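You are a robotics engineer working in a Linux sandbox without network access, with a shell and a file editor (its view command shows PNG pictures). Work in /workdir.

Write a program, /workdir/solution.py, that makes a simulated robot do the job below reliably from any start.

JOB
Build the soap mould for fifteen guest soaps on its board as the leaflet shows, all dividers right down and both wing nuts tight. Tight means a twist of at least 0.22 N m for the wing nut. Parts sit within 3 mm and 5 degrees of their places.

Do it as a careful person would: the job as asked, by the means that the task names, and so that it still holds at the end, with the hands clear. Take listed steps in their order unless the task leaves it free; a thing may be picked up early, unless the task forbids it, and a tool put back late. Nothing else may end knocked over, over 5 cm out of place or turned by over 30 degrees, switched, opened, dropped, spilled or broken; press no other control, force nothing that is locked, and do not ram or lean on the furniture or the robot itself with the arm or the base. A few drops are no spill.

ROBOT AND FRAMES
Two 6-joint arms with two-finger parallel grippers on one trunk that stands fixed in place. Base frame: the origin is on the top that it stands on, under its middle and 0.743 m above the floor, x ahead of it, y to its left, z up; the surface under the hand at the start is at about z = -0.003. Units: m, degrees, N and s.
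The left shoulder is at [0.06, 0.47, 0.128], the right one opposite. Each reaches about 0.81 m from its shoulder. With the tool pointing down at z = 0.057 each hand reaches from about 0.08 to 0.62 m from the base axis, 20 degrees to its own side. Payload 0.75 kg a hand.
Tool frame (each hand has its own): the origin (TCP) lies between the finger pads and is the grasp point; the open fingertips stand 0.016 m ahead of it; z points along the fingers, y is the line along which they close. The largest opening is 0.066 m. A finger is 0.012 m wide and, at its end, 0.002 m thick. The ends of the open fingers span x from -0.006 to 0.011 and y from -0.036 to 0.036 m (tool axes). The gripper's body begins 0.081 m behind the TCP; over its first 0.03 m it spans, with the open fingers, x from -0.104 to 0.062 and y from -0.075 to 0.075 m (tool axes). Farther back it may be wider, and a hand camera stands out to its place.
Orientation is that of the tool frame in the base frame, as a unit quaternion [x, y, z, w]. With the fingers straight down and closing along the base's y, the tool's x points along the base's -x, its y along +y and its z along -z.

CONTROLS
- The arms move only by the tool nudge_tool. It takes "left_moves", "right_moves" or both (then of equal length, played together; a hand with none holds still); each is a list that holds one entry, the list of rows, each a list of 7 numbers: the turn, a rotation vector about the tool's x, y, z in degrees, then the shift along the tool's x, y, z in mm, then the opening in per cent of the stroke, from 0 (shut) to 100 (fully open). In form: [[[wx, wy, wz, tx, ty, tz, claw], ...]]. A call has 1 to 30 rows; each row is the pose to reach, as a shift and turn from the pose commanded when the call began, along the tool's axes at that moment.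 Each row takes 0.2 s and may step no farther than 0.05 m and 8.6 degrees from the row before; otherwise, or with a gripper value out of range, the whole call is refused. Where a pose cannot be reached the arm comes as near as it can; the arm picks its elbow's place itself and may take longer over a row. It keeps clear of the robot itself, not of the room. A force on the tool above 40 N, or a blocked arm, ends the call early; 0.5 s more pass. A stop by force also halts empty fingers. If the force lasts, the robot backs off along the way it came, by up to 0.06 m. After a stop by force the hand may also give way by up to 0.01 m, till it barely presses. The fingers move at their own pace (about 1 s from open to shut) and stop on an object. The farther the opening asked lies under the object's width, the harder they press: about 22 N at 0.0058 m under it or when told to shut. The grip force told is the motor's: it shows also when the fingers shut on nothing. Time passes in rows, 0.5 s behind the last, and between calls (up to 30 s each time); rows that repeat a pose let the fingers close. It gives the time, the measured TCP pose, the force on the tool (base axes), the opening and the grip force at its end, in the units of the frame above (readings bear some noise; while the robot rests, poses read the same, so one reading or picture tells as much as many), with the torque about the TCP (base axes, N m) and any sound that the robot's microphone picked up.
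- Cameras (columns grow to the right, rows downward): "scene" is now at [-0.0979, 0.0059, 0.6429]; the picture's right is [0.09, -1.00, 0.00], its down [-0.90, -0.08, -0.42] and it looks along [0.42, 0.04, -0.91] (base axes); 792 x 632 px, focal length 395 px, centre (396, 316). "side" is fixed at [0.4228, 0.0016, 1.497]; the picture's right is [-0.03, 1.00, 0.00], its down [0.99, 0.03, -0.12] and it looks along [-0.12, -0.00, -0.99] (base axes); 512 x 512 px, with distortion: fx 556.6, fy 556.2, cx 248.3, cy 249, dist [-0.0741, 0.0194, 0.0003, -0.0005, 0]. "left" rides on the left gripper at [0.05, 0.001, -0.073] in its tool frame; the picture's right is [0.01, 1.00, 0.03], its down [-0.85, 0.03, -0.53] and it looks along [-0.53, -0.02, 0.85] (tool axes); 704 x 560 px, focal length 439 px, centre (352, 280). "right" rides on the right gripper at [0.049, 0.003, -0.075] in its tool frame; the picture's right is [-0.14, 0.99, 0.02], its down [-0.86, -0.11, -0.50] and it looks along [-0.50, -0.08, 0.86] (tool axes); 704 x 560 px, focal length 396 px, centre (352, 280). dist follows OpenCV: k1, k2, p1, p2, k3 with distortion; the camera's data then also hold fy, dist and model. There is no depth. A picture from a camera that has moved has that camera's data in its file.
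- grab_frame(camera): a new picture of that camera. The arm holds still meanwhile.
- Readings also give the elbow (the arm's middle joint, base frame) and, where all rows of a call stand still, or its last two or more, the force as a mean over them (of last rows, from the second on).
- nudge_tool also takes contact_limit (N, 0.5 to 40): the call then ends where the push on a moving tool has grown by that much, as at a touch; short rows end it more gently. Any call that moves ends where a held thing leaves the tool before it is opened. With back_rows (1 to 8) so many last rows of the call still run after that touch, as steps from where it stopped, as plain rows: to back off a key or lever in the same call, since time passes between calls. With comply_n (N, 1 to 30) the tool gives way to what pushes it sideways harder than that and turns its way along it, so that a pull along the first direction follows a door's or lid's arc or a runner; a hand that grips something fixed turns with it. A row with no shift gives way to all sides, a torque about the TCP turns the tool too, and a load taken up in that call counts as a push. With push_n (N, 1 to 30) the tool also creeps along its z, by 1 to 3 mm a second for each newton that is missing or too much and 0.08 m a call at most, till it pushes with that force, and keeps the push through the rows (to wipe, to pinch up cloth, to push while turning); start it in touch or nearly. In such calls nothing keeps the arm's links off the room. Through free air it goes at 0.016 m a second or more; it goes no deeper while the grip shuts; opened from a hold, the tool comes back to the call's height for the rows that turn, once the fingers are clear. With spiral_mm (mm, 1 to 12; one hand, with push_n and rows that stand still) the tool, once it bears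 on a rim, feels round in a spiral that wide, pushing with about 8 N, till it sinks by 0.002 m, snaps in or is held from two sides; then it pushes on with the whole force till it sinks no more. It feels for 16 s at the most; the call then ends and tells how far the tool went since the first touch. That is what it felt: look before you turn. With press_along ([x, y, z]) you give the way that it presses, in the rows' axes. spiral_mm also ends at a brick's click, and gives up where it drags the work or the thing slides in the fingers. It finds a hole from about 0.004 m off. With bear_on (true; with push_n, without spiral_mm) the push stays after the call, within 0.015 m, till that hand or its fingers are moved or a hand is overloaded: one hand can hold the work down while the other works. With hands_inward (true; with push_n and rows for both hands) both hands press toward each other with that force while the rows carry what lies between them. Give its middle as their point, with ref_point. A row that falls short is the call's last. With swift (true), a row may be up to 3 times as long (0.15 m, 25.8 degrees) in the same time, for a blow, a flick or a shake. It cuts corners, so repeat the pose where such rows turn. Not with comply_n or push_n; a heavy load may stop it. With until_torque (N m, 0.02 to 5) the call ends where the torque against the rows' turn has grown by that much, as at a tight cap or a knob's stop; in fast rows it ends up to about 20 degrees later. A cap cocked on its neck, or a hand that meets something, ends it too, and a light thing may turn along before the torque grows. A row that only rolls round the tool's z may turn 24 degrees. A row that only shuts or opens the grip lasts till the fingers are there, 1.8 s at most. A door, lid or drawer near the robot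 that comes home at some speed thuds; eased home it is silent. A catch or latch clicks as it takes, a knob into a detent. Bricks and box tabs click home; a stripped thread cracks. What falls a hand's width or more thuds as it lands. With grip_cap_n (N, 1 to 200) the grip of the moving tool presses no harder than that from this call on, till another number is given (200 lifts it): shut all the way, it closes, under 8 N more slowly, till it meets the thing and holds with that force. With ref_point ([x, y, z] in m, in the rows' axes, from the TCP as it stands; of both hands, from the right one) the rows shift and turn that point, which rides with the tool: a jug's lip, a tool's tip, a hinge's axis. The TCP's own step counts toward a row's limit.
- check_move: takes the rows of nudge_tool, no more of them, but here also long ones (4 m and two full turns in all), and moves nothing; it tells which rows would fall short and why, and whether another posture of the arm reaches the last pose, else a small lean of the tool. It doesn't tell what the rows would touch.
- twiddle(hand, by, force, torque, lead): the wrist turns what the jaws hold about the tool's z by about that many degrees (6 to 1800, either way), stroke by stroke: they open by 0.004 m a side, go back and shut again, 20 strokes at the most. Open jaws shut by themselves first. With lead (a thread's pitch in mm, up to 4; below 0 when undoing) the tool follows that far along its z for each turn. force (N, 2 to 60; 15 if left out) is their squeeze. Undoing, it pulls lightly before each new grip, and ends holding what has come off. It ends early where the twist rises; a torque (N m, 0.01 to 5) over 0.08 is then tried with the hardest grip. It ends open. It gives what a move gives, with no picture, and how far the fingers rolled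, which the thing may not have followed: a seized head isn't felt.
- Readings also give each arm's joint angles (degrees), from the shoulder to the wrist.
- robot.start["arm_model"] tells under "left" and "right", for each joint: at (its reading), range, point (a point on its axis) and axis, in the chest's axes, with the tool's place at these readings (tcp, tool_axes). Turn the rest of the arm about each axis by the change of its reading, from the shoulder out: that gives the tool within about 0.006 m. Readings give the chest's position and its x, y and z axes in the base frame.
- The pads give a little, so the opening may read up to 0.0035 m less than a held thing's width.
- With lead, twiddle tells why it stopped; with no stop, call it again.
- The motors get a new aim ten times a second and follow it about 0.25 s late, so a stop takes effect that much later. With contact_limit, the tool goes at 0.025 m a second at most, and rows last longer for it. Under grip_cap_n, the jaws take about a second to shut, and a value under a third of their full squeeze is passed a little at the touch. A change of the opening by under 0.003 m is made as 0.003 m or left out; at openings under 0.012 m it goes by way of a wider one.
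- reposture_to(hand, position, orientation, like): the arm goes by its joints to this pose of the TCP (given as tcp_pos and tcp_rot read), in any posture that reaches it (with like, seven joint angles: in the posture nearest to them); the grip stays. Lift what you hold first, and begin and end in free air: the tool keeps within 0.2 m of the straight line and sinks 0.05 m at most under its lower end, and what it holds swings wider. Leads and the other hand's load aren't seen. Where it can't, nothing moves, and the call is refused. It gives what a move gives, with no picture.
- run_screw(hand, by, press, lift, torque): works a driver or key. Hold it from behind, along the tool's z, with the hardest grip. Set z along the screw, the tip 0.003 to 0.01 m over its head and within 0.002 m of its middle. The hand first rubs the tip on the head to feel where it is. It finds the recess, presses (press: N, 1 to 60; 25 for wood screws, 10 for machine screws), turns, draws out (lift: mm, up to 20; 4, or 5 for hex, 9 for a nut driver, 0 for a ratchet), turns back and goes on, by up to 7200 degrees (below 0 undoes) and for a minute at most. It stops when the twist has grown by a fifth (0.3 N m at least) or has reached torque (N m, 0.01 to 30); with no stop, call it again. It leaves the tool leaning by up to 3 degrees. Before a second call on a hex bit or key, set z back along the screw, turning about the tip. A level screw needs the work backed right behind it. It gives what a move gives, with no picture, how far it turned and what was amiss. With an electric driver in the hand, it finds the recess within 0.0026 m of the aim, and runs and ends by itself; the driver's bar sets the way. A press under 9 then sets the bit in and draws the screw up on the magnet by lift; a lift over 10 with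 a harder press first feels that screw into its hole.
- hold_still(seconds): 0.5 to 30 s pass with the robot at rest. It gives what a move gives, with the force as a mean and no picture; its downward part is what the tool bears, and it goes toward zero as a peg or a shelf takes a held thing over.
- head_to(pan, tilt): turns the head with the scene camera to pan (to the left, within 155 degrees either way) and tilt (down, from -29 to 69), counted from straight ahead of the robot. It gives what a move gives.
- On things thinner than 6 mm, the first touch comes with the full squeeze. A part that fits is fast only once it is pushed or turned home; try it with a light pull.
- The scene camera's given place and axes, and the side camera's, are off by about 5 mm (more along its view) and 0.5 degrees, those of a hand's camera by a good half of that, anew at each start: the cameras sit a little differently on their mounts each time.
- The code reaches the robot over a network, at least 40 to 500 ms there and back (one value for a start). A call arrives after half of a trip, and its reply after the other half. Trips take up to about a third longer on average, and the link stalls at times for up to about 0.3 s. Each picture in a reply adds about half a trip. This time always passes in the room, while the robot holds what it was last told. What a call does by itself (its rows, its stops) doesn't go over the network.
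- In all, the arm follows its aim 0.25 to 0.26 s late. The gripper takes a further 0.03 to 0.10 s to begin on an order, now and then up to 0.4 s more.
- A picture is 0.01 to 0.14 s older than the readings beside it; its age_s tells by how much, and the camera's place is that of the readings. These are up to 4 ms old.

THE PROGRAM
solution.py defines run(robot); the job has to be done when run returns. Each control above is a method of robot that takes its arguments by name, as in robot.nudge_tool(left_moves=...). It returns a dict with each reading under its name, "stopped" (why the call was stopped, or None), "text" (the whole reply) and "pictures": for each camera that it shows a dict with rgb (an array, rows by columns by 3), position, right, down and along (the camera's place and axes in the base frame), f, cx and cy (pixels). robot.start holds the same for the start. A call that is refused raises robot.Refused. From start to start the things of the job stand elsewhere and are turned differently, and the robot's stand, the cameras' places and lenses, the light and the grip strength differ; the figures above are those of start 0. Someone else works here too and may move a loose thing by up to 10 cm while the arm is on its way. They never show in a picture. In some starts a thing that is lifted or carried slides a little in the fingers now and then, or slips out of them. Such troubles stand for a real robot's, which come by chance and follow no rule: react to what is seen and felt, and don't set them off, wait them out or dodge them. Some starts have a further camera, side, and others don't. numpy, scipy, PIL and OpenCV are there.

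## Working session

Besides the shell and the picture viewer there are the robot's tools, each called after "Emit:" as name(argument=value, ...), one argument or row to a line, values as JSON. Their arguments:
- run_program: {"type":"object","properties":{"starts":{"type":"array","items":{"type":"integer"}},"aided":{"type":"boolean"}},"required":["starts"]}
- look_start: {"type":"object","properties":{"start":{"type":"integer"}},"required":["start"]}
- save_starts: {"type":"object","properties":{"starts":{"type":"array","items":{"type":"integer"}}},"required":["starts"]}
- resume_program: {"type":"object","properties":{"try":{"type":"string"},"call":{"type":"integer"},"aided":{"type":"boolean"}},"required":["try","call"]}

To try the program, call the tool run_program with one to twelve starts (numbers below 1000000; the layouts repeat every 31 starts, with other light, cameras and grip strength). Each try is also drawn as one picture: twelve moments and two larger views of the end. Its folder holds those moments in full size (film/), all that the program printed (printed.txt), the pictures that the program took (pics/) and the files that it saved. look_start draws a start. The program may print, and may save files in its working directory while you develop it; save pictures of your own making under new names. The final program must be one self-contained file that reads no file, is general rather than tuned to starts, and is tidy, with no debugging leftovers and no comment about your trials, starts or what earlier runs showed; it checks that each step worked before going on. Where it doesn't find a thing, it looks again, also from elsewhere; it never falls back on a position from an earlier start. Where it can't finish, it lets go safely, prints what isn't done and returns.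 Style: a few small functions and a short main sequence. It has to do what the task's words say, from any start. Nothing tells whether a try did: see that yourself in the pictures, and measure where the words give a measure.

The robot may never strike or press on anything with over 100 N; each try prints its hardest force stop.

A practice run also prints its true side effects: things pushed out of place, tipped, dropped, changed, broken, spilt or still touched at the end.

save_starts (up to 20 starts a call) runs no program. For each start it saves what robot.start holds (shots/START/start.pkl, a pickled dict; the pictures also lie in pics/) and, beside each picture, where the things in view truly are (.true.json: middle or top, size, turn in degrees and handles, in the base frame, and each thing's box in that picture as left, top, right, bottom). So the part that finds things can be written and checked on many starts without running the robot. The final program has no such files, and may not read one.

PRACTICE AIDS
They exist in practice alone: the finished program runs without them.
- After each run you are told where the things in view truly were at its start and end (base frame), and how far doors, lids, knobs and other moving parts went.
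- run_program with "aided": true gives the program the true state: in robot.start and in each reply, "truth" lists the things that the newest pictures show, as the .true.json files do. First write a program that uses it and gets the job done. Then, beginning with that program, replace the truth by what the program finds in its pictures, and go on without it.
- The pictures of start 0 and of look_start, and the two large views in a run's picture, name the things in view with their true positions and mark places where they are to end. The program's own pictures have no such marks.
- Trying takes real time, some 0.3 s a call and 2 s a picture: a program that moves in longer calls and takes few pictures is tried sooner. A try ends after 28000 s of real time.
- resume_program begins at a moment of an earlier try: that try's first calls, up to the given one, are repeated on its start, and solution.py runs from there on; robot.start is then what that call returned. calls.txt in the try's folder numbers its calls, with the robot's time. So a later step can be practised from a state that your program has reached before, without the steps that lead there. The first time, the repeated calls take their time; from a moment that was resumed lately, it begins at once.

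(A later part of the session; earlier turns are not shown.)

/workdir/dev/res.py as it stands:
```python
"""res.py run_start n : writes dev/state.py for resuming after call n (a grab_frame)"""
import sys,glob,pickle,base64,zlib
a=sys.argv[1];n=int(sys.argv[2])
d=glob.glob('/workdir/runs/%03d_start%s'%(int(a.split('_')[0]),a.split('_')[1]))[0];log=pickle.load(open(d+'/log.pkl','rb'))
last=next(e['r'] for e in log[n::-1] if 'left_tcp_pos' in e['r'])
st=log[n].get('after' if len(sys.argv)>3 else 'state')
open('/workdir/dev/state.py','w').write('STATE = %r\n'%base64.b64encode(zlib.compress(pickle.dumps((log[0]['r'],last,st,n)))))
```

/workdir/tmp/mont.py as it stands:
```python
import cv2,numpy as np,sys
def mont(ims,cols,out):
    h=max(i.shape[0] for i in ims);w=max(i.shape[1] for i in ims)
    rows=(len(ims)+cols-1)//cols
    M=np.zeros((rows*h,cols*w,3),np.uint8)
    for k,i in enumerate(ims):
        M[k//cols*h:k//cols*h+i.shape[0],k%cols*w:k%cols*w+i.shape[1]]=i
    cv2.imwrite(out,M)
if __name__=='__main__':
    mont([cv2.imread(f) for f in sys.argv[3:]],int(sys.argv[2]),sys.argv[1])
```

```bash
cd /workdir && sed -n 1030,1430p solution.py
```

```text
        share -= 2 * norm(trial.middle - part.middle) + .1 * (nut and trial.T[2, 2] < -.9)  # it seldom stands on its wings
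        if share > least and count > (60 if nut or part.astray else 15):
            outcomes.append((share if nut else share + .3 * np.log(count), trial.T))
    if outcomes:
        _, T = max(outcomes, key=lambda outcome: outcome[0])
        part.T = levelled(arm.cell, T) if nut else T
    return bool(outcomes)


def nearby(part, along, across, step=1.5):
    """Poses round about a part's own, up to so many millimetres along and across it."""
    level, angle = pose(part.middle, heading(part.T)), step * MM / part.shape.radius / DEG
    return level @ scatter(along, across, step, 3 * angle, angle) @ inv(level) @ part.T


def tumbles(cell, part):
    """For each roll about its length, the poses in which a fallen part may lie here, on the table or propped up."""
    level, slope = pose([*part.middle[:2], 0], heading(part.T)), 16 * MM / part.shape.size[0] / DEG
    for roll in range(0, 360, 15):
        rest = resting(cell, part.shape, roll)
        rest[1, 3] = -apply(rest, part.shape.middle)[1]
        yield np.vstack([nearby(Body(part.shape, level @ shift(z=z) @ turn(y=pitch) @ rest), 24, 24, 3)
                         for z, pitch in ((0, 0), (8, slope), (8, -slope), (16, 0))])


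def relocate_nut(arm, view, nut):
    """Finds a nut again close to where it was, whichever way up it is. Tells whether it is there."""
    clues, ways = Clues(view, arm.bodies()[:2]), rests(arm.cell, NUT, fallen=True)
    ways += [ways[1] @ turn(z=16), ways[1] @ turn(z=-16)]
    guesses = [clues.guesses(NUT, rest, nut.middle, .025)[0] for rest in ways]
    guesses.append(clues.rank(NUT, nearby(nut, 6, 6), MM / view.pixel(nut.middle))[0])
    around = view.project(nut.middle + rod(0, 0, 36, -5, 10, 40) * MM)[0]
    clutter = sample(np.float32(clues.odd | clues.sharp), around).mean()
    least = .48 + min(.3, .7 * clutter)  # on the bare table, whose colour its sides may mirror, half the outline will do
    return best_fit(arm, view, nut, [nut.T] + [poses[k] for poses in guesses for k in unlike(NUT, poses, 4)], least)


def relocate(arm, view, part):
    """Finds a loose part again close to where it was, and which way round it is. Tells whether it is there."""
    if part.shape is NUT:
        return relocate_nut(arm, view, part)
    clues, pixels = Clues(view, arm.bodies()[:2]), MM / view.pixel(part.middle)
    if part.astray:
        poses = [clues.rank(part.shape, some, 3 * pixels)[0][0] for some in tumbles(arm.cell, part)]
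        solid = [body for body in arm.cell.things(part) if body.shape not in (RACK, FOOT_PLATE)]
        if not best_fit(arm, view, part, [part.T, *poses], .65) or clearance([part], solid) < -8 * MM:
            return False
        poses = [part.T]
    else:
        poses = [clues.rank(part.shape, shift(z=z) @ nearby(part, 33, 12) @ turn(z=flip), 1.5 * pixels)[0][0]
                 for z, flip in product((0, -4, 4), (0, 180))]
    return best_fit(arm, view, part, [T @ turn(z=flip) for T in poses for flip in (0, 180)])


def go_and_see(arm, postures, costs):
    """Takes a picture from the cheapest of these postures that is free."""
    for k in np.argsort(costs + arm.cell.whim(len(costs)))[:150]:
        if arm.room(postures[k]) > 20 * MM:
            arm.travel(postures[k], None if arm.load else OPEN)
            return arm.view()
    raise Trouble(f'the {arm.side} hand has no place to look from')


def inspect(cell, part):
    """Looks at a loose part from close by and from its side, if need be from a second place. Tells whether it is there."""
    arm, distance = cell.nearest(part.middle), .17 + part.shape.size[0] / 4
    arm.other.park()
    arm.offsets = arm.usual_offsets
    postures, (azimuth, elevation, distance) = viewpoints(arm, part.middle, (distance, distance + .04), (55, 70, 85))
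    tips = forward(arm.shoulder, postures)[:, :3, 3]
    lengthwise = abs(np.cos(azimuth * DEG) * part.T[0, 0] + np.sin(azimuth * DEG) * part.T[1, 0])
    costs = (strain(postures) + lengthwise * (part.shape is not NUT) + elevation / 60 + 10 * distance
             + 9 * (tips[:, 0] > max(.42, part.middle[0])))
    for _ in range(1 if part.astray else 2):
        if relocate(arm, go_and_see(arm, postures, costs), part):
            return True
        costs += 2 * (norm(postures - arm.joints, axis=1) < 30 * DEG)
    return False


def right_way_up(cell, part):
    """A wall looks the same upside down; if it lies, it has toppled about its length from where it was lost."""
    before = lost(cell, part.shape)
    upright = part.T[:3, 0] @ before[0].T[:3, 0] if before and abs(part.T[2, 2]) < .9 else part.T[2, 2]
    if part.astray and part.shape in WALLS and upright < 0:
        part.T = part.T @ pose(2 * part.shape.middle) @ turn(y=180)
    part.astray = False
    return part


def pick_out(cell, place):
    """A loose part for this place, found afresh from close by; first of all one that was dropped or left half in."""
    goal = (cell.board.T @ place.poses[0])[:3, 3]
    for _ in range(9):
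        search(cell, place.shape)
        parts = [body for body in cell.loose if body.shape is place.shape]
        if not parts:
            break
        begun = [body for body in parts
                 if body.astray or body.points[:, 2].min() > cell.table + .02 or norm((body.middle - goal)[:2]) < .03]
        part = min(begun or parts, key=lambda body: norm(body.middle - goal) + .15 * (body.tries - body.T[2, 2]))
        if not (part.shape is NUT and part.tries > 2) and inspect(cell, part):
            return right_way_up(cell, part)
        cell.loose.remove(part)
        cell.letdowns.append(part)
        cell.setbacks += 1
    if missing(cell, place.shape):
        cell.loose += lost(cell, place.shape)
    cell.letdowns.clear()
    raise Trouble(f'no {place.name} is to be found')


# ---------------------------------------------------------------- choosing grasps

TIP, PADS, BACK, LIFT = shift(3.85, 0, 17.2), shift(2, 0, 9), shift(z=-50), shift(z=65)
SPARE = 14  # mm by which the fingers open wider than a part

# An arm, its grasp, the opening that this gives, where the part goes, and how much wider the fingers open to take it.
Step = namedtuple('Step', 'arm grasp width T spare', defaults=[SPARE])


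class Grasps:
    """Ways to hold a part: the tool's pose in its frame, the least and most opening (mm) and what speaks against it."""

    def __init__(self, ways):
        self.poses, self.widths, self.costs = map(np.array, zip(*ways))

    def apart(self):
        """Which pairs of grasps leave room between the two hands, also while one of them draws back."""
        solids = [np.vstack([apply(finger.T, corners) for finger in fingers(np.eye(4), 40)]) for corners in FINGER.corners]
        ways = unit(np.array([way for way in product((-2, -1, 0, 1, 2), repeat=3) if 2 in np.abs(way)], float))
        extents = [spots_of(self.poses, np.r_[corners, apply(BACK, corners)]) @ ways.T for corners in solids + HAND.corners]
        lows, highs = (np.float32([extreme(extent, axis=1) for extent in extents]) for extreme in (np.min, np.max))
        return np.array([(low[:, None, None] - highs).max(3).min((0, 1)) > 13 * MM for low in np.swapaxes(lows, 0, 1)])


def grasps_across(shape):
    """The ways to hold a long part across its thickness or its height."""
    length = shape.size[0] / MM
    spots = range(-40, 41, 10) if length < 150 else (-76, -60, *range(-44, 45, 11), 60, 76)
    for roll in (0, 90, 180, 270):
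        width, height = shape.size[[2, 1] if roll % 180 else [1, 2]] / MM
        depth = 10.5 if shape is BAR and not roll else min(22, height - .5)
        feet = 9 if shape is BAR and roll % 180 else 0  # a bar is thinner between its feet
        middle, width = pose(shape.middle) @ shift(z=feet / 2), width - feet
        for x, tilt, flip in product(spots[1:-1] if feet else spots, range(-60, 61, 15), (0, 180)):
            tip = shift(x, 0, height / 2 - depth + 5 * abs(np.sin(tilt * DEG))) @ turn(y=180 + tilt) @ turn(z=flip)
            cost = (tilt / 45) ** 2 + (x * np.prod(shape.size) / 4e-3) ** 2 + abs(x) / 100
            yield middle @ turn(x=roll) @ tip @ inv(TIP), (width - 2.2, width + 2), cost


def ends(part, T):
    """How far, in mm and in its axes, the part's two lower ends are from where they would be at T."""
    points = np.outer([-.5, .5], part.shape.size * [1, 0, 0])
    return (apply(inv(T) @ part.T, points) - points) / MM


class Place:
    """Where a part belongs on the board, and over how many millimetres it slides into that place."""

    def __init__(self, name, shape, T, slide, flips=(0,)):
        self.name, self.shape, self.slide = name, shape, slide
        self.poses = [T @ turn(z=flip) for flip in flips]

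    def guides(self, part, goal):
        """Whether the part already stands well in the guides that lead to this goal."""
        off = ends(part, goal)
        return abs(off[:, :2]).max() < 7 and off[:, 2].max() < max(self.slide - 9, self.slide / 2)


def effort(arm, tools, above=LIFT):
    """How awkward it is to take or leave a part with the tool at these poses; infinite if the hand meets the table."""
    costs = np.max([strain(arm.solve(T)) for T in (tools, tools @ BACK, above @ tools)], axis=0)
    lowest = (tools[..., 2, :3] @ np.vstack(HAND.corners).T).min(-1) + tools[..., 2, 3]
    return np.where((lowest > arm.cell.table + 8 * MM) & (tools[..., 2, 2] < -.45), costs, np.inf)


def access(arm, part, grasps, T, above=LIFT, spare=SPARE, others=None):
    """What each grasp costs with the part at T and above it; infinite where the hand, opened by spare mm, can't be.

    The arms' foot plates are so thin that, at a pinch, the fingertips may come to rest on them.
    """
    sunk = arm.cell.table - apply(T, part.shape.points)[:, 2].min()
    tools = pose((0, 0, sunk * (sunk > -3.5 * MM))) @ T @ grasps.poses
    joints, costs = arm.solve(tools), effort(arm, tools, above)
    plates = [body for body in arm.cell.fixtures if body.shape is FOOT_PLATE]
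    others = [body for body in others or arm.cell.things(part) if body not in plates]
    for k in np.flatnonzero(np.isfinite(costs)):
        bodies = arm.bodies(joints[k], min(OPEN, grasps.widths[k, 1] + spare))
        bodies.append(Body(HAND, tools[k] @ BACK))
        room = min(clearance(bodies[:2], others), clearance(bodies[2:], others) - 6 * MM) / MM
        costs[k] += 2 / (1 + room) + 2 * (clearance(bodies[:2], plates) < 0) + arm.cramp(joints[k]) if room > 0 else np.inf
    return costs + arm.cell.whim(len(costs)) / 3


def picking(cell, part, grasps):
    """What each grasp of a loose part costs each arm, and the spare opening.

    At a pinch the fingers open less, or even wedge loose things aside.
    """
    for spare, others in ((SPARE, None), (4, None), (4, cell.mould + cell.fixtures)):
        picks = np.array([access(arm, part, grasps, part.T, LIFT, spare, others) for arm in cell.arms])
        if (picks + grasps.costs).min() < 15:
            break
    return picks, spare


def meetings(cell, shape, grasps):
    """Poses above the board at which a part can change hands, and what it costs each arm to hold it there by each grasp.

    The fingers may not point upward, and the wrist stays in front of the head's mast.
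    """
    cube = Rotation.create_group('O').as_matrix()
    turns = np.vstack([cube, about(2, np.pi / 4) @ cube, about(1, np.pi / 4) @ cube])
    spots = np.array([pose((.26, y, .22), R) @ pose(-shape.middle) for y in (-.08, 0, .08) for R in turns])
    tools, tipped = spots[:, None] @ grasps.poses, (1 - spots[:, None, 2, 2]) / 2
    holds = np.array([strain(arm.solve(tools)) + strain(arm.solve(tools @ BACK)) + tipped for arm in cell.arms]) / 2
    holds[:, (tools[..., 2, 2] > .1) | ((tools @ BACK)[..., 0, 3] - HAND_LENGTH * tools[..., 0, 2] < .065)] = np.inf
    return spots, holds


def plan(cell, part, place):
    """The steps that bring a part to its place, from hand to hand if need be."""
    grasps, hover = Grasps(grasps_across(part.shape)), shift(z=place.slide + 20)
    begun = [T for T in cell.board.T @ place.poses if place.guides(part, T)]
    goals = begun or cell.board.T @ place.poses
    picks, spare = picking(cell, part, grasps)
    puts = np.array([[access(arm, part, grasps, T, hover, 4) for T in goals] for arm in cell.arms])
    askew = ((grasps.poses @ PADS)[:, 0, 3] / (9 * MM)) ** 2 * (part.shape in DIVIDERS)  # they have to be pressed in
    stages = [puts.min(1) + grasps.costs + askew]  # the cost of holding the part so, with 0, 1, 2 changes of hands ahead
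    if (picks + stages[0]).min() > 4 and not begun:
        (spots, holds), apart = meetings(cell, part.shape, grasps), np.where(grasps.apart(), 0, np.inf)
        while len(stages) < 2 + np.isinf(picks + stages).all():
            changing = [[giver + (apart + taker + stages[-1][1 - a]).min(1) for giver, taker in zip(holds[a], holds[1 - a])]
                        for a in (0, 1)]
            stages.append(np.min(changing, axis=1) + grasps.costs + 1)
    totals = picks + stages
    if np.isinf(totals.min()):
        raise Trouble(f'no hand can bring the {place.name} to its place')
    changes, a, k = np.unravel_index(totals.argmin(), totals.shape)
    steps = []
    for stage in stages[:changes][::-1]:
        costs = holds[a][:, k, None] + holds[1 - a] + stage[1 - a] + apart[k]
        spot, then = np.unravel_index(costs.argmin(), costs.shape)
        steps.append(Step(cell.arms[a], grasps.poses[k], grasps.widths[k], spots[spot], spare))
        a, k, spare = 1 - a, then, SPARE
    return steps + [Step(cell.arms[a], grasps.poses[k], grasps.widths[k], goals[puts[a, :, k].argmin()], spare)]


PLACES = ([Place('long wall', LONG_WALL, turn(z=side) @ shift(y=-66), 22) for side in (0, 180)]
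          + [Place('end wall', END_WALL, turn(z=side) @ shift(y=-112), 45) for side in (90, 270)]
          + [Place('long divider', LONG_DIVIDER, shift(y=y), 45, (0, 180)) for y in LANES]
          + [Place('short divider', SHORT_DIVIDER, shift(x=x) @ turn(z=90), 52, (0, 180)) for x in CROSSINGS[::-1]]
          + [Place('clamp bar', BAR, shift(x, 0, 36) @ turn(z=90), 28, (0, 180)) for x in STUDS]
          + [Place('wing nut', NUT, shift(x, 0, 63) @ turn(z=90), 10, (0, 180)) for x in STUDS])


# ---------------------------------------------------------------- taking and fitting parts

def still_there(arm, part):
    """Takes a last look at a loose part from just above it."""
    before = part.T
    if part.shape is not NUT:
        return best_fit(arm, arm.view(), part, [shift(*step) @ before for step in 4 * np.r_[np.eye(4, 3), -np.eye(3)]])
    found = relocate_nut(arm, arm.view(), part)
    if part.T[2, 2] > .9 and part.T[:3, 0] @ before[:3, 0] < 0:
        part.T = part.T @ turn(z=180)
    return found and norm(gap(before, part.T)[3:]) < 20 * DEG


def take(part, step):
    """Grips a part that lies there or that the other hand holds."""
    arm, grasp, width, _, spare = step
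    giver = arm.other
    arm.travel(arm.solve(part.T @ grasp @ BACK), OPEN)
    if giver.load is part:
        regrip(giver, arm.view())
    elif not still_there(arm, part):
        raise Trouble('the part is no longer where it was')
    tool, claw = part.T @ grasp, min(OPEN, width[1] + spare)
    under = part.points[:, 2].min() - min(finger.points[:, 2].min() for finger in fingers(tool, claw))
    tool = pose((0, 0, max(0, under - 1.5 * MM) * (giver.load is not part))) @ tool
    arm.line(tool @ shift(z=-28), claw=claw)
    arm.creep(tool)
    arm.set_claw(0)
    if not width[0] < arm.opening < width[1]:
        raise Trouble('the fingers did not close on the part')
    arm.load, arm.grip = part, inv(arm.T) @ part.T
    arm.grip[1, 3] -= (arm.grip @ grasp @ PADS)[1, 3]
    if giver.load is part:
        let_go(giver, 16)


def pick_up(part, step, lift=True):
    step.arm.other.park()
    take(part, step)
    if lift:
        step.arm.line(LIFT @ step.arm.T, .012)


def held(arm):
    if not arm.load:
        raise Trouble('the part is no longer in the hand')
    return arm.load


def hand_over(giving, taking):
    part = held(giving.arm)
    giving.arm.travel(giving.arm.solve(giving.T @ giving.grasp))
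    take(part, taking)


def let_go(arm, spare):
    arm.load = None
    arm.set_claw(min(OPEN, arm.opening + spare))
    arm.line(arm.T @ BACK, .012)


def looseness(part):
    """How far a held part may be off its supposed place in the fingers."""
    return spread(2, 1, 2, 3, 2, 3) if part.shape is NUT else spread(3, 1, 3, 1, 3, 1)


def slips(arm, view):
    """Guesses at the pose of the held part: as it was, or slid and turned in the fingers by more and more."""
    part, pads, clues = arm.load, arm.T @ PADS, Clues(view, arm.cell.hands())
    yield part.T
    if part.shape is NUT:
        for angle, z in product((0, -12, 12), (-3, -6, 2)):
            yield pads @ shift(z=z) @ turn(y=angle) @ inv(pads) @ part.T
        return
    for step in (1.5, 3.75):
        slides = np.array([shift(step * x, 0, step * z) for x, z in product(range(-10, 11), range(-7, 11))])
        turns = [turn(y=step * angle) for angle in np.arange(-10, 10.1, MM / part.shape.radius / DEG)]
        poses = pads @ (slides[:, None] @ turns).reshape(-1, 4, 4) @ inv(pads) @ part.T
        yield clues.rank(part.shape, poses, 1.3 * step * MM / view.pixel(part.middle))[0][0]


def regrip(arm, view):
    """Finds out from a picture how the part sits in the fingers, even if it has slid."""
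    part, others, outcomes = arm.load, arm.cell.things(arm.load) + arm.cell.hands(), []
    for trial in (Body(part.shape, T) for T in slips(arm, view)):
        share, _ = fit([view], [trial], [Group([trial], arm.T @ PADS, looseness(part))], others, (8, 4, 2))
        outcomes.append((share[0] - .01 * len(outcomes), trial.T))
        share, T = max(outcomes, key=lambda outcome: outcome[0])
        if len(outcomes) > 1 and share > (.75 if part.shape is NUT else .65):
            break
    if share < .45:
        raise Trouble('the part is not seen in the fingers')
    part.T, arm.grip = T, inv(arm.T) @ T


def watch(arm, T, shape):
    """Brings the free hand's camera to where it has a part at T in full sight, from the side and above."""
    distances = .17 + shape.size[0] / 5 + np.array([0, .04, .08])
    postures, (azimuth, elevation, distance) = viewpoints(arm, T[:3, 3], distances, elevations=(25, 35, 45),
                                                          rolls=(0, 150, 180, 210), aims=(14, 22, 30))
    aside = np.arcsin(np.clip(abs(np.cos(azimuth * DEG) * T[0, 1] + np.sin(azimuth * DEG) * T[1, 1]), 0, 1)) / DEG
    tools, lens = forward(arm.shoulder, postures), View(arm.cell.first[arm.side], arm.mount)
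    sight = cv2.distanceTransform(np.uint8(np.pad(~outline(lens, fingers(np.eye(4), OPEN)), 1)), cv2.DIST_L2, 3)
    corners = apply(T, box(-.5, .5, 0, 0, -.02, .025) * [shape.size[0], 0, 1])
    hidden = (sample(sight, lens.project(spots_of(inv(tools), corners))[0]) < 20).mean(1)
    costs = strain(postures) + abs(aside - 55) / 40 + abs(elevation - 35) / 30 + 8 * hidden + 10 * distance
    return go_and_see(arm, postures, costs + 9 * (tools[:, 0, 3] > .42))


def play(cell):
    """Supposes the fitted parts to be just in their places, and gives the groups by which a fit finds their play."""
    parts = cell.mould[1:]
    for part, place in zip(parts, PLACES):
        part.T = cell.board.T @ place.poses[0]
    return [Group([part], part.T, spread(.4, .4, .1, .2, .05, 2 if part.shape is BAR else .1)) for part in parts]


def gauge(arm, side):
    """Fits this hand's camera and the view from the side to the mould, and the held part to both pictures."""
    cell, part, own = arm.cell, arm.load, arm.view()
    hands, views, fitted = cell.hands(), [own, side], play(cell)
    cameras = [Group([own, part], arm.T, spread(1.5, 1.5, 1.5, .2, .2, .2)),
               Group([side], part.T, spread(2, 2, 2, .3, .3, .3))]
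    fit(views[-1:], cell.mould, cameras[-1:], hands + [part], (8, 3))
    arm.seen_at(own)
    regrip(arm, own if part.shape is NUT else side)
    groups = [Group([part], arm.T @ TIP, looseness(part)), *cameras, *fitted]
    fit(views, [part] + cell.mould, groups, hands, (10, 5, 2))
    for hand, view in zip((arm, arm.other), views):
        hand.seen_at(view)
    arm.grip = inv(arm.T) @ part.T


def sink(arm, millimetres):
    """The turn of the shoulder that lowers the hand by so much."""
    return np.array([0, millimetres * MM / norm((arm.T[:3, 3] - arm.shoulder)[:2]), 0, 0, 0, 0])


def align(arm, entry):
    """Holds the part just above where lowering the arm from the shoulder takes it to the entry pose."""
    goal = arm.solve(entry @ inv(arm.grip)) - sink(arm, 7)
    levers = np.array([HAND_LENGTH, HAND_LENGTH, arm.load.shape.size[0] / 2])
    for k in range(12):
        if abs(arm.joints - goal).max() > DEG or ends(arm.load, entry)[:, 2].min() < 3:
```

```bash
cd /workdir && sed -n 1430,1814p solution.py
```

```text
        if abs(arm.joints - goal).max() > DEG or ends(arm.load, entry)[:, 2].min() < 3:
            arm.drive([goal - sink(arm, 4), goal])
        *moved, now = forward(arm.shoulder, arm.joints + 1e-4 * np.eye(7, 6)[[1, 3, 4, 5, 6]]) @ arm.grip
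        slopes = np.array([gap(now, T) / 1e-4 for T in moved]).T
        change = np.linalg.solve(slopes[[0, 1, 2, 5]], gap(now, entry)[[0, 1, 2, 5]])[1:]
        off = abs(change) * levers > (.18 + .025 * k) * MM
        if not off.any():
            break
        arm.dither(arm.joints + np.r_[0, 0, 0, change * off], np.r_[0, 0, 0, off])


def ease(arm, goal, swing):
    """Goes to these joint angles while the wrist wiggles the hand every way, by swing degrees."""
    ways = np.sign((goal - arm.joints).round(5)) * [1, 1, 1, 0, 0, 0]
    wiggle = swing * DEG * np.sin(np.outer([*range(14), 0, 0], [0, 0, 0, 1.57, 1.05, 2.3]))
    path = [*np.linspace(arm.joints, goal, 10), *[goal] * 6]
    arm.send([arm.command(joints, ways) + aside for joints, aside in zip(path, wiggle)])


def enter(arm, mouth):
    """Sets both ends of the held part a few millimetres into their guides. Tells whether the cameras see them in."""
    align(arm, seat(arm.cell, arm.load.shape, mouth))
    gauge(arm, arm.other.view())
    entry = seat(arm.cell, arm.load.shape, mouth)
    align(arm, entry)
    arm.drive(np.linspace(arm.joints, arm.joints + sink(arm, ends(arm.load, entry)[:, 2].mean() + 5), 6)[1:])
    for swing in (.5, .8, 0):
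        gauge(arm, arm.other.view())
        e = ends(arm.load, entry)
        if e[:, 2].max() < -2:
            return True
        if swing:
            ease(arm, arm.solve(entry @ shift(np.clip(e[0, 2] - e[1, 2], -3, 3) / 2, 0, -6) @ inv(arm.grip)), swing)
    return False


def push_home(arm, goal):
    """Presses the part down its guides in stages, a wall along their outer side, as far as it goes.

    A divider fits tightly, so the command runs ahead by as much as the arm has given way.
    At a hitch the part is relieved and shaken straight; a divider is steered back toward its slots.
    """
    part, hitches, relaxed, grip, divider = arm.load, 0, arm.lead, arm.grip, arm.load.shape in DIVIDERS
    aside, enough = -2.5 * (part.shape in WALLS), 2.5 if part.shape is NUT else .3 if divider else .9
    height = ends(part, goal)[:, 2].mean()
    while height > enough + .5 * min(hitches, 3) and hitches < 6 and abs(ends(part, arm.T @ grip)).max() < 12:
        target = arm.solve(goal @ shift(0, aside, height - 11 if height > 9 else -5) @ inv(arm.grip))
        ease(arm, target, .3 + .1 * hitches)
        arm.lead = arm.lead + .8 * (target - arm.joints) * divider
        gauge(arm, arm.other.view())
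        before, (_, astray, height) = height, ends(part, goal).mean(0)
        hitch = height > before - 2
        hitches += hitch
        beside = divider and hitch and height > 9 and abs(astray) > 1.2
        if divider:
            aside = hitch * np.clip(aside - astray * beside, -5, 5)
        if beside or height > enough and arm.read('force')[2] > (15 if hitch else 24):
            arm.lead = relaxed
            ease(arm, arm.solve(goal @ shift(0, aside * divider, height + 1.5) @ inv(arm.grip)), .6)


def leave(arm, part, goal):
    """Lets go of a part in its place, and makes sure that it stays right down."""
    cell, arm.load, arm.lead = arm.cell, None, np.zeros(6)
    arm.drive([arm.joints])
    let_go(arm, 8)
    view, outcomes = arm.other.view(), []
    for trial in (Body(part.shape, goal), Body(part.shape, part.T)):
        groups = [Group([trial], trial.T, spread(.5, .5, 3, .2, 1, 5 if part.shape is NUT else .3)),
                  Group([view], goal, spread(1, 1, 1, .1, .1, .1))]
        outcomes.append((fit([view], [trial] + cell.mould, groups, cell.hands(), (6, 3, 2))[0][0], trial.T))
    share, part.T = max(outcomes, key=lambda outcome: outcome[0])
    proud = 6 if part.shape is NUT else min(2.2, .6 + .4 * part.tries) if part.shape in DIVIDERS else 2.2
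    if share < .5 or ends(part, goal)[:, 2].max() > proud:
        raise Trouble('the part has not stayed down in its place')
    cell.loose.remove(part)
    cell.mould.append(part)
    part.T = goal


def insert(arm, place, goal):
    """Fits the held part into its place while the other hand's camera watches."""
    part, above = held(arm), shift(z=place.slide)
    arm.other.park()
    if not place.guides(part, goal):
        arm.travel(arm.solve(shift(z=20) @ above @ goal @ inv(arm.grip)))
    gauge(arm, watch(arm.other, above @ goal, part.shape))
    for _ in range(4):
        if place.guides(part, goal) or enter(arm, above @ goal):
            with suppress(Trouble):
                push_home(arm, goal)
            if place.guides(part, goal):
                return leave(arm, part, goal)
            arm.lead = np.zeros(6)
        arm.line(shift(z=10 - ends(held(arm), above @ goal)[:, 2].min()) @ arm.T, .005)
    raise Trouble(f'the {place.name} does not go in')


def seat(cell, shape, goal):
    """A part's place, shifted by as much as the parts that guide its ends are off theirs."""
    hosts = {END_WALL: (LONG_WALL, 59), LONG_DIVIDER: (END_WALL, 108), SHORT_DIVIDER: (LONG_DIVIDER, 19.5)}
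    if shape not in hosts:
        return goal
    (host, span), misses = hosts[shape], []
    places = [cell.board.T @ T for place in PLACES if place.shape is host for T in place.poses]
    for end in apply(goal, np.array([[-span, 0, 0], [span, 0, 0]]) * MM):
        body = min((b for b in cell.mould if b.shape is host), key=lambda b: norm(b.middle - end))
        proper = min(places, key=lambda T: norm(T - body.T))
        misses.append(np.clip((apply(body.T @ inv(proper), end) - end) @ goal[:3, :3] / MM, -1.3, 1.3))
    x, y, _ = np.mean(misses, axis=0)
    return goal @ shift(x, y) @ turn(z=(misses[1][1] - misses[0][1]) / max(2 * span, 110) / DEG)


# ---------------------------------------------------------------- the wing nuts

THREAD = 6  # mm that a nut has to be screwed down
TIGHT = .3  # N m, safely over what is asked


def pinches(tilts):
    """The ways to hold a nut by the tips of its wings, with the tool so many degrees off its axis."""
    for tilt, flip in product(tilts, (90, 270)):
        pads = shift(z=14) @ turn(x=180 + tilt) @ turn(z=flip)
        yield pads @ (shift(-2.5, 0, -10) if tilt else shift(z=-6.5)), (30, 38), abs(tilt) / 60


def grabs(rest):
    """The ways to get hold of a nut just to move it: across one wing, by both wings, or askew.

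    The fingers close level, and never right between the wings, where they would wedge.
    """
    risks = {-45: .5, -30: .5, -15: .7, 0: 1.2, 45: 3, 60: 3, 75: 1.5, 90: 0}  # by degrees off the nut's axis
    for side, bearing, lean, flip in product((-1, 1), risks, (-40, -28, -15, 15, 28, 40), (0, 180)):
        line = shift(z=12) @ pose(R=rest.T) @ turn(z=side * bearing) @ shift(x=10 * side * np.cos(bearing * DEG))
        cost = .25 + risks[bearing] + (abs(lean) - 15) / (7 if bearing > 0 else 40)
        yield line @ turn(y=180 + lean) @ turn(z=flip) @ shift(z=6) @ inv(TIP), (7, 38), cost


def free_spots(cell, part, rest):
    """Poses, turned every way, in which the part would rest on the table well clear of everything and of the shoulders."""
    spots = [shift(x, y) for x in range(120, 401, 40) for y in range(-400, 401, 40) if np.hypot(x - 60, abs(y) - 470) > 280]
    poses = [spot @ turn(z=yaw) @ rest for spot in spots for yaw in range(0, 360, 30)]
    return np.reshape([T for T in poses if clearance([Body(part.shape, T)], cell.things(part)) > 25 * MM], (-1, 4, 4))


def best_move(cell, part, grasps, spots, takers, lean=0):
    """The easiest step that takes a part to one of these spots, to be let go there at a lean; None if there is none.

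    One of the takers, each an arm with its grasps and a further cost, has to get at the part there.
    """
    least, move, leaning = np.inf, None, spots @ turn(x=lean)
    far = 4 * norm(spots[:, :3, 3] - part.middle, axis=1)
    onward = np.min([effort(taker, spots[:, None] @ ways.poses).min(1) + cost for taker, ways, cost in takers], axis=0)
    for arm in cell.arms:
        grazing = 1 + (part.T @ grasps.poses @ arm.mount)[:, 2, 2]
        picks = access(arm, part, grasps, part.T) + grasps.costs + 4 * grazing ** 2
        free = np.isfinite(picks)
        rough = (effort(arm, leaning[:, None] @ grasps.poses[free]) + picks[free]).min(1, initial=np.inf) + onward + far
        for k in np.argsort(rough):
            if rough[k] + .3 < least:
                totals = picks + access(arm, part, grasps, leaning[k]) + far[k]
                totals += min(access(taker, part, ways, spots[k]).min() + cost for taker, ways, cost in takers)
                best = totals.argmin()
                if totals[best] < least:
                    least, move = totals[best], Step(arm, grasps.poses[best], grasps.widths[best], leaning[k])
    return move


def plan_nut(cell, nut, place):
    """The nut's next step: on to its stud if it stands ready, else to stand ready, else to lie handier.

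    A lying nut is taken steeply and set down leaning, so that it drops on to its base.
    """
    goals, from_above, sideways = cell.board.T @ place.poses, Grasps(pinches([0])), Grasps(pinches([-75]))
    arm = cell.nearest(goals[0, :3, 3])
    picks = access(arm, nut, from_above, nut.T)
    if picks.min() < 3:
        grasp = from_above.poses[picks.argmin()]
        return [Step(arm, grasp, from_above.widths[0], goals[abs(arm.solve(goals @ grasp)[:, 5]).argmin()])]
    standing, lying = (free_spots(cell, nut, rest) for rest in rests(cell, NUT)[:2])
    anyhow, overturned = Grasps(grabs(rest_of(cell, NUT, nut.T))), np.arcsin(np.clip(-nut.T[2, 2], 0, .8)) / DEG
    takers = [(arm, from_above, 0), (arm.other, from_above, .5)]
    move = (best_move(cell, nut, Grasps(pinches(range(-45, 46, 15))), standing, takers[:1]) if nut.T[2, 2] > .9 else
            best_move(cell, nut, sideways, standing, takers, 20)
            or best_move(cell, nut, sideways, standing, takers, 30)
            or best_move(cell, nut, anyhow, lying, [(taker, sideways, 0) for taker in cell.arms], overturned))
    if not move:
        raise Trouble('no hand can get at the wing nut')
    return [move]


def put_down(arm, T):
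    """Sets the held part on the table, or drops it from as low as the fingers allow."""
    part, tool = arm.load, T @ inv(arm.grip)
    lowest = min(body.points[:, 2].min() for body in [Body(part.shape, T), *fingers(tool, arm.opening + 16)])
    tool = pose((0, 0, arm.cell.table - MM - lowest)) @ tool
    arm.travel(arm.solve(shift(z=30) @ tool))
    arm.creep(tool)
    let_go(arm, 16)


def lay_aside(arm):
    """Sets the held part on a free spot of the table, whichever way up the grip allows."""
    cell, part = arm.cell, arm.load
    grasps = Grasps([(inv(arm.grip), (0, arm.opening), 0)])
    spots = np.vstack([free_spots(cell, part, rest) for rest in rests(cell, part.shape, fallen=True)])
    costs = effort(arm, spots @ grasps.poses[0]) - spots[:, 2, 2]
    for k in np.argsort(costs)[:np.isfinite(costs).sum()]:
        if access(arm, part, grasps, spots[k])[0] < 9:
            return put_down(arm, spots[k])
    raise Trouble('there is no room to set the part down')


def over_stud(arm, T, height, roll):
    """Joint angles that point the fingers down along a stud, their tips so many millimetres above the bar."""
    joints = np.r_[arm.solve(T @ shift(z=height - THREAD) @ turn(y=180) @ pose((0, 0, -TIP[2, 3])))[:5], roll * DEG]
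    return arm.solve(forward(arm.shoulder, joints) @ shift(x=-2))


def twist(arm):
    """The torque against the hand's clockwise roll."""
    return -arm.told_pose[:3, 2] @ arm.read('moment')


def find_hand(arm, T):
    """Corrects where the empty hand is from what its camera shows of the mould around T."""
    view, mould = arm.view(), arm.cell.mould
    groups = [Group([view], T, spread(2, 2, 3, .3, .3, .3)), *play(arm.cell)]
    fit([view], [body for body in mould if body.shape is not NUT], groups, arm.cell.hands(), (16, 8, 4, 2))
    arm.seen_at(view)


def stroke(arm, T, height, roll, idle):
    """Grips the nut by its hub and turns it by half a turn, pressing lightly. Tells whether it has become tight.

    The wrist's own friction shows in the torque; idle gathers readings of it.
    """
    way_back = (5, arm.joints[5] / DEG), (5, roll - 8), (0, roll)
    arm.drive([over_stud(arm, T, height + lift, angle) for lift, angle in way_back])
    felt, turned, lacking = [twist(arm)], 0, 0
    idle.append(felt[0])
    arm.set_claw(0)
    if not 5 < arm.opening < 38:
        raise Trouble('the fingers did not close on the wing nut')
    while turned < 180 and np.mean(felt[-2:]) < TIGHT + np.median(idle):
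        turned = min(180, turned + np.clip(100 * lacking, 7, 30))
        arm.send([arm.command(over_stud(arm, T, height - .7, roll + turned), np.array([0, 1, 0, 0, 0, 1]))])
        felt.append(twist(arm))
        lacking = TIGHT + np.median(idle) - felt[-1]
    tight = np.mean(felt[-2:]) >= TIGHT + np.median(idle)
    idle.extend(felt[1:4])
    arm.send([arm.command(arm.joints)])
    arm.set_claw(50)
    return tight


def tighten(cell, place):
    """Screws a nut down its stud, stroke by stroke, until the wrist feels that it is tight."""
    T = cell.board.T @ place.poses[0]
    arm, idle = cell.nearest(T[:3, 3]), []
    roll = np.clip(arm.solve(T @ turn(y=180))[5] / DEG % 180 - 180, -155, -15)
    arm.other.park()
    arm.travel(over_stud(arm, T, 50, roll + 90), OPEN)
    for height in (30, 12):
        arm.line(forward(arm.shoulder, over_stud(arm, T, height, roll + 90)), .005)
        find_hand(arm, T)
    for count in range(24):
        if stroke(arm, T, max(7, 10 - count / 2), roll, idle):
            return arm.line(arm.T @ BACK, .012)
    raise Trouble('the wing nut does not get tight')


# ---------------------------------------------------------------- the job

FAILURES = (Trouble, ValueError, IndexError)  # the last two arise where a fit or a choice has nothing to go on


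def withdraw(cell):
    """Takes both hands, the empty one first, out of whatever they were at and to their rest."""
    for arm in sorted(cell.arms, key=lambda arm: bool(arm.load)):
        if arm.sent is not None:
            if not arm.load and arm.claw < OPEN:
                arm.set_claw(min(OPEN, arm.opening + 10))
            room = arm.room(arm.joints)
            if room < 20 * MM:
                backward = not arm.load and arm.room(arm.solve(arm.T @ BACK)) > room
                arm.line(arm.T @ BACK if backward else LIFT @ arm.T, .012)
        arm.park()


def insist(cell, tries, action, *arguments):
    """Does something; after any trouble it backs off and tries again."""
    for attempt in range(1, tries + 1):
        try:
            if attempt > 1:
                withdraw(cell)
            return action(*arguments)
        except FAILURES as trouble:
            if attempt == tries:
                raise
            print(f'Trying again: {trouble}.')
            cell.setbacks += 1


def empty_hands(cell):
    for arm in cell.arms:
        if arm.load:
            arm.other.park()
            lay_aside(arm)


def hemmed_in(cell, part, grasps):
    """Whether the long walls, once they stand on the board, would keep the fingers from a loose part."""
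    others = cell.mould + [Body(place.shape, cell.board.T @ place.poses[0]) for place in PLACES[:2]]
    return clearance([part], cell.mould) < AMPLE and all(
        (access(arm, part, grasps, part.T, spare=24, others=others) + grasps.costs).min() > 4 for arm in cell.arms)


def make_room(cell, part):
    """Moves a part that lies too near the board to a free spot."""
    empty_hands(cell)
    rest = rest_of(cell, part.shape, part.T)
    grasps = Grasps(grabs(rest) if part.shape is NUT else grasps_across(part.shape))
    if not hemmed_in(cell, part, grasps):
        return
    if not inspect(cell, part):
        raise Trouble('the part beside the board is not there')
    plain = Grasps((grasp, width, cost) for grasp, width, cost in zip(grasps.poses, grasps.widths, grasps.costs)
                   if cost < 1.1 and (part.T @ grasp)[2, 2] < -.5)
    spots = free_spots(cell, part, rest_of(cell, part.shape, part.T))
    move = best_move(cell, part, plain, spots, [(arm, plain, 0) for arm in cell.arms])
    if move:
        pick_up(part, move)
        put_down(move.arm, move.T)


def fetch(cell, place):
    """Brings a part into this place; a nut is set on the table until it stands ready for the hand that puts it on."""
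    empty_hands(cell)
    for _ in range(5):
        part = pick_out(cell, place)
        part.tries += 1
        steps = (plan_nut if part.shape is NUT else plan)(cell, part, place)
        pick_up(part, steps[0], not place.guides(part, steps[-1].T))
        for giving, taking in zip(steps, steps[1:]):
            insist(cell, 3, hand_over, giving, taking)
        arm, T = steps[-1].arm, steps[-1].T
        if T[2, 3] > cell.board.T[2, 3] - MM:
            return insist(cell, 3, insert, arm, place, T)
        put_down(arm, T)
        part.tries = 0
    raise Trouble(f'the {place.name} does not stand up')


def build(cell):
    """Does the job in the leaflet's order, and yields each place once it is done."""
    insist(cell, 2, withdraw, cell)
    survey(cell)
    for arm in cell.arms:
        insist(cell, 3, calibrate, arm)
    for part in cell.loose:
        if part.shape not in (*DIVIDERS, JAR):
            with suppress(*FAILURES):
                insist(cell, 2, make_room, cell, part)
    for place in PLACES:
        insist(cell, 10, fetch, cell, place)
        if place.shape is NUT:
            insist(cell, 4, tighten, cell, place)
        cell.setbacks = 0
        yield place


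def run(robot):
    cell, done = Cell(robot), []
    try:
        done.extend(build(cell))
    except FAILURES as trouble:
        print(f'Given up: {trouble}.')
    try:
        insist(cell, 3, empty_hands, cell)
        insist(cell, 3, withdraw, cell)
    except FAILURES as trouble:
        print(f'The hands are not clear: {trouble}.')
    undone = [place.name for place in PLACES if place not in done]
    print('Not done: ' + ', '.join(undone) if undone else 'The mould is built and both wing nuts are tight.')
```

```bash
cd /workdir && ls runs/056_start1030 && grep -n -i "left the tool\|stopped" runs/056_start1030/calls.txt | head; wc -l runs/056_start1030/calls.txt; sed -n 1,5p runs/056_start1030/calls.txt; cat dev/pp.py; cat dev/mres.sh; cat mkfinal.py
```

```text
calls.txt
film
film.png
pics
printed.txt
solution.py
2194 runs/056_start1030/calls.txt
1 2.0 s reposture_to
2 3.8 s reposture_to
3 5.1 s head_to
4 5.2 s grab_frame
5 38.7 s nudge_tool
"""pp.py run n... : plain pictures at or before calls n"""
import sys,glob,os,cv2
sys.path.insert(0,'/workdir/tmp')
from mont import mont
ims=[];S=float(os.environ.get('S',1))
for a in sys.argv[1:]:
    if '_' in a: F={int(os.path.basename(f).split('_')[0]):f for f in glob.glob('/workdir/runs/%03d_start%s/pics/*.png'%(int(a.split('_')[0]),a.split('_')[1]))};continue
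    n=max(k for k in F if k<=int(a));im=cv2.resize(cv2.imread(F[n]),(704,560));cv2.putText(im,os.path.basename(F[n]),(5,25),0,.9,(0,255,255),2);ims.append(cv2.resize(im,None,fx=S,fy=S,interpolation=cv2.INTER_AREA))
mont(ims,min(len(ims),int(os.environ.get('C',2))),'/workdir/tmp/m.png')
#!/bin/bash
# mres.sh COUNT "42_1 94 after" "42_10 249 after" ...
cd /workdir/dev; c=$1; shift; echo "STATES = []" > states.py
for a in "$@"; do python3 res.py $a; cat state.py >> states.py; echo "STATES.append(STATE)" >> states.py; done
cat >> states.py <<EOT
COUNT = $c
_resume = resume
def resume(robot):
    global STATE
    import base64, zlib
    STATE = min(STATES, key=lambda s: sum(norm(np.subtract(pickle.loads(zlib.decompress(base64.b64decode(s)))[1][k], robot.r.hold_still(seconds=.5)[k])) for k in ('left_tcp_pos', 'right_tcp_pos')))
    return _resume(robot)
EOT
cd ..; ./build.sh dev/states.py dev/mr.py
import glob, re
s = '\n'.join(open(f).read().strip('\n') + '\n\n' for f in sorted(glob.glob('/workdir/src/*.py')))
s = s.replace("gauge.dbg = fit(views, [part] + cell.mould, groups, hands, (10, 5, 2))[0]", "fit(views, [part] + cell.mould, groups, hands, (10, 5, 2))")
s = s.replace("part %.1f' % arm.opening", "part'")
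s = '\n'.join(l for l in s.split('\n') if not re.search(r'\bnote\(|\.dbg|push_home\.L|plan\.cost', l))
s = re.sub(r'\n{4,}', '\n\n\n', s).rstrip('\n') + '\n'
open('/workdir/solution.py', 'w').write(s)
compile(s, 'solution.py', 'exec')
print(s.count('\n'), 'lines; over 130:', [(i + 1, len(l)) for i, l in enumerate(s.split('\n')) if len(l) > 130])
import ast, builtins
t = ast.parse(s)
used = {n.id for n in ast.walk(t) if isinstance(n, ast.Name) and isinstance(n.ctx, ast.Load)} | {n.attr for n in ast.walk(t) if isinstance(n, ast.Attribute) and isinstance(n.ctx, ast.Load)}
made = {n.id for n in ast.walk(t) if isinstance(n, ast.Name) and isinstance(n.ctx, ast.Store)} | {n.name for n in ast.walk(t) if isinstance(n, (ast.FunctionDef, ast.ClassDef))} | {n.arg for n in ast.walk(t) if isinstance(n, ast.arg)} | {a.asname or a.name for n in ast.walk(t) if isinstance(n, (ast.Import, ast.ImportFrom)) for a in n.names} | {n.attr for n in ast.walk(t) if isinstance(n, ast.Attribute) and isinstance(n.ctx, ast.Store)} | {n.name for n in ast.walk(t) if isinstance(n, ast.ExceptHandler)}
print('unused', made - used)
print('undefined', {n.id for n in ast.walk(t) if isinstance(n, ast.Name)} - made - set(dir(builtins)))
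for f in ast.walk(t):
    if isinstance(f, ast.FunctionDef):
        u = {n.id for n in ast.walk(f) if isinstance(n, ast.Name) and isinstance(n.ctx, ast.Load)}
        m = {n.id for n in ast.walk(f) if isinstance(n, ast.Name) and isinstance(n.ctx, ast.Store)} | {n.arg for n in ast.walk(f) if isinstance(n, ast.arg)}
        if m - u - {'_'}: print(f.name, m - u - {'_'})
```

```bash
cd /workdir && grep -n "head_to\|reposture" runs/056_start1030/calls.txt | head -30; ls runs/056_start1030/pics/*.png | sed 's/.*\///' | sort -n | awk -F_ '$1>1150 && $1<1500' | tr '\n' ' '
```

```text
1:1 2.0 s reposture_to
2:2 3.8 s reposture_to
3:3 5.1 s head_to
208:208 377.8 s reposture_to
209:209 378.6 s reposture_to
1418:1418 2513.9 s reposture_to
1421:1421 2522.9 s reposture_to
1432:1432 2565.4 s head_to
1434:1434 2568.2 s head_to
1439:1439 2585.2 s head_to
1444:1444 2605.2 s head_to
1446:1446 2608.2 s head_to
1451:1451 2626.3 s head_to
1453:1453 2628.4 s head_to
1458:1458 2646.3 s head_to
1460:1460 2648.9 s head_to
1465:1465 2667.3 s head_to
1470:1470 2686.5 s head_to
1472:1472 2688.6 s head_to
1477:1477 2706.7 s head_to
1479:1479 2708.8 s head_to
1481:1481 2712.7 s head_to
1567:1567 3072.2 s head_to
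1569:1569 3074.3 s head_to
1574:1574 3093.5 s head_to
1579:1579 3112.8 s head_to
1586:1586 3135.6 s head_to
1593:1593 3159.6 s head_to
1595:1595 3162.3 s head_to
1600:1600 3179.3 s head_to
1154_left.png 1156_left.png 1174_left.png 1178_left.png 1195_left.png 1200_right.png 1212_left.png 1213_right.png 1220_left.png 1221_right.png 1227_left.png 1228_right.png 1230_left.png 1231_right.png 1235_left.png 1240_right.png 1242_right.png 1413_left.png 1419_left.png 1435_left.png 1437_left.png 1450_right.png 1451_left.png 1468_right.png 1469_left.png 1488_left.png 1493_left.png 1497_scene.png 1499_scene.png 
```

```bash
cd /workdir && sed -n 1340,1435p runs/056_start1030/calls.txt | awk '{printf "%s:%s:%s  ", $1,$2,$4}'; echo; S=.7 C=3 python3 dev/pp.py 56_1030 1435 1437 1450 1451 1468 1469 1488 1493 1497
```

```text
1340:2312.7:nudge_tool  1341:2314.7:nudge_tool  1342:2315.6:nudge_tool  1343:2317.0:nudge_tool  1344:2317.8:nudge_tool  1345:2318.6:nudge_tool  1346:2320.6:nudge_tool  1347:2322.9:nudge_tool  1348:2328.8:nudge_tool  1349:2335.6:nudge_tool  1350:2337.8:nudge_tool  1351:2337.9:grab_frame  1352:2345.0:check_move  1353:2345.1:check_move  1354:2351.9:nudge_tool  1355:2358.5:nudge_tool  1356:2361.5:nudge_tool  1357:2361.7:grab_frame  1358:2367.7:nudge_tool  1359:2370.1:nudge_tool  1360:2371.6:nudge_tool  1361:2373.0:nudge_tool  1362:2374.4:nudge_tool  1363:2376.2:nudge_tool  1364:2378.7:nudge_tool  1365:2383.7:nudge_tool  1366:2386.8:nudge_tool  1367:2388.2:nudge_tool  1368:2389.6:nudge_tool  1369:2391.1:nudge_tool  1370:2392.7:nudge_tool  1371:2394.9:nudge_tool  1372:2400.4:nudge_tool  1373:2400.6:grab_frame  1374:2407.9:nudge_tool  1375:2408.0:grab_frame  1376:2413.8:nudge_tool  1377:2416.6:nudge_tool  1378:2418.1:nudge_tool  1379:2419.5:nudge_tool  1380:2420.9:nudge_tool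  1381:2422.7:nudge_tool  1382:2425.2:nudge_tool  1383:2431.9:nudge_tool  1384:2436.5:nudge_tool  1385:2443.3:nudge_tool  1386:2444.7:nudge_tool  1387:2444.8:grab_frame  1388:2445.0:grab_frame  1389:2448.3:nudge_tool  1390:2451.0:nudge_tool  1391:2452.6:nudge_tool  1392:2455.3:nudge_tool  1393:2456.9:nudge_tool  1394:2459.5:nudge_tool  1395:2461.2:nudge_tool  1396:2463.8:nudge_tool  1397:2465.6:nudge_tool  1398:2468.3:nudge_tool  1399:2470.1:nudge_tool  1400:2472.7:nudge_tool  1401:2474.5:nudge_tool  1402:2477.1:nudge_tool  1403:2479.8:nudge_tool  1404:2482.4:nudge_tool  1405:2482.5:grab_frame  1406:2482.7:grab_frame  1407:2486.1:nudge_tool  1408:2488.7:nudge_tool  1409:2491.3:nudge_tool  1410:2493.9:nudge_tool  1411:2496.6:nudge_tool  1412:2499.2:nudge_tool  1413:2501.8:nudge_tool  1414:2504.2:nudge_tool  1415:2505.8:nudge_tool  1416:2508.1:nudge_tool  1417:2512.9:nudge_tool  1418:2513.9:reposture_to  1419:2520.6:nudge_tool  1420:2522.0:nudge_tool  1421:2522.9:reposture_to  1422:2524.5:nudge_tool  1423:2526.2:nudge_tool  1424:2532.9:nudge_tool  1425:2533.0:grab_frame  1426:2544.6:nudge_tool  1427:2551.2:nudge_tool  1428:2552.0:nudge_tool  1429:2552.1:grab_frame  1430:2563.1:nudge_tool  1431:2564.3:nudge_tool  1432:2565.4:head_to  1433:2565.5:grab_frame  1434:2568.2:head_to  1435:2568.3:grab_frame  
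```

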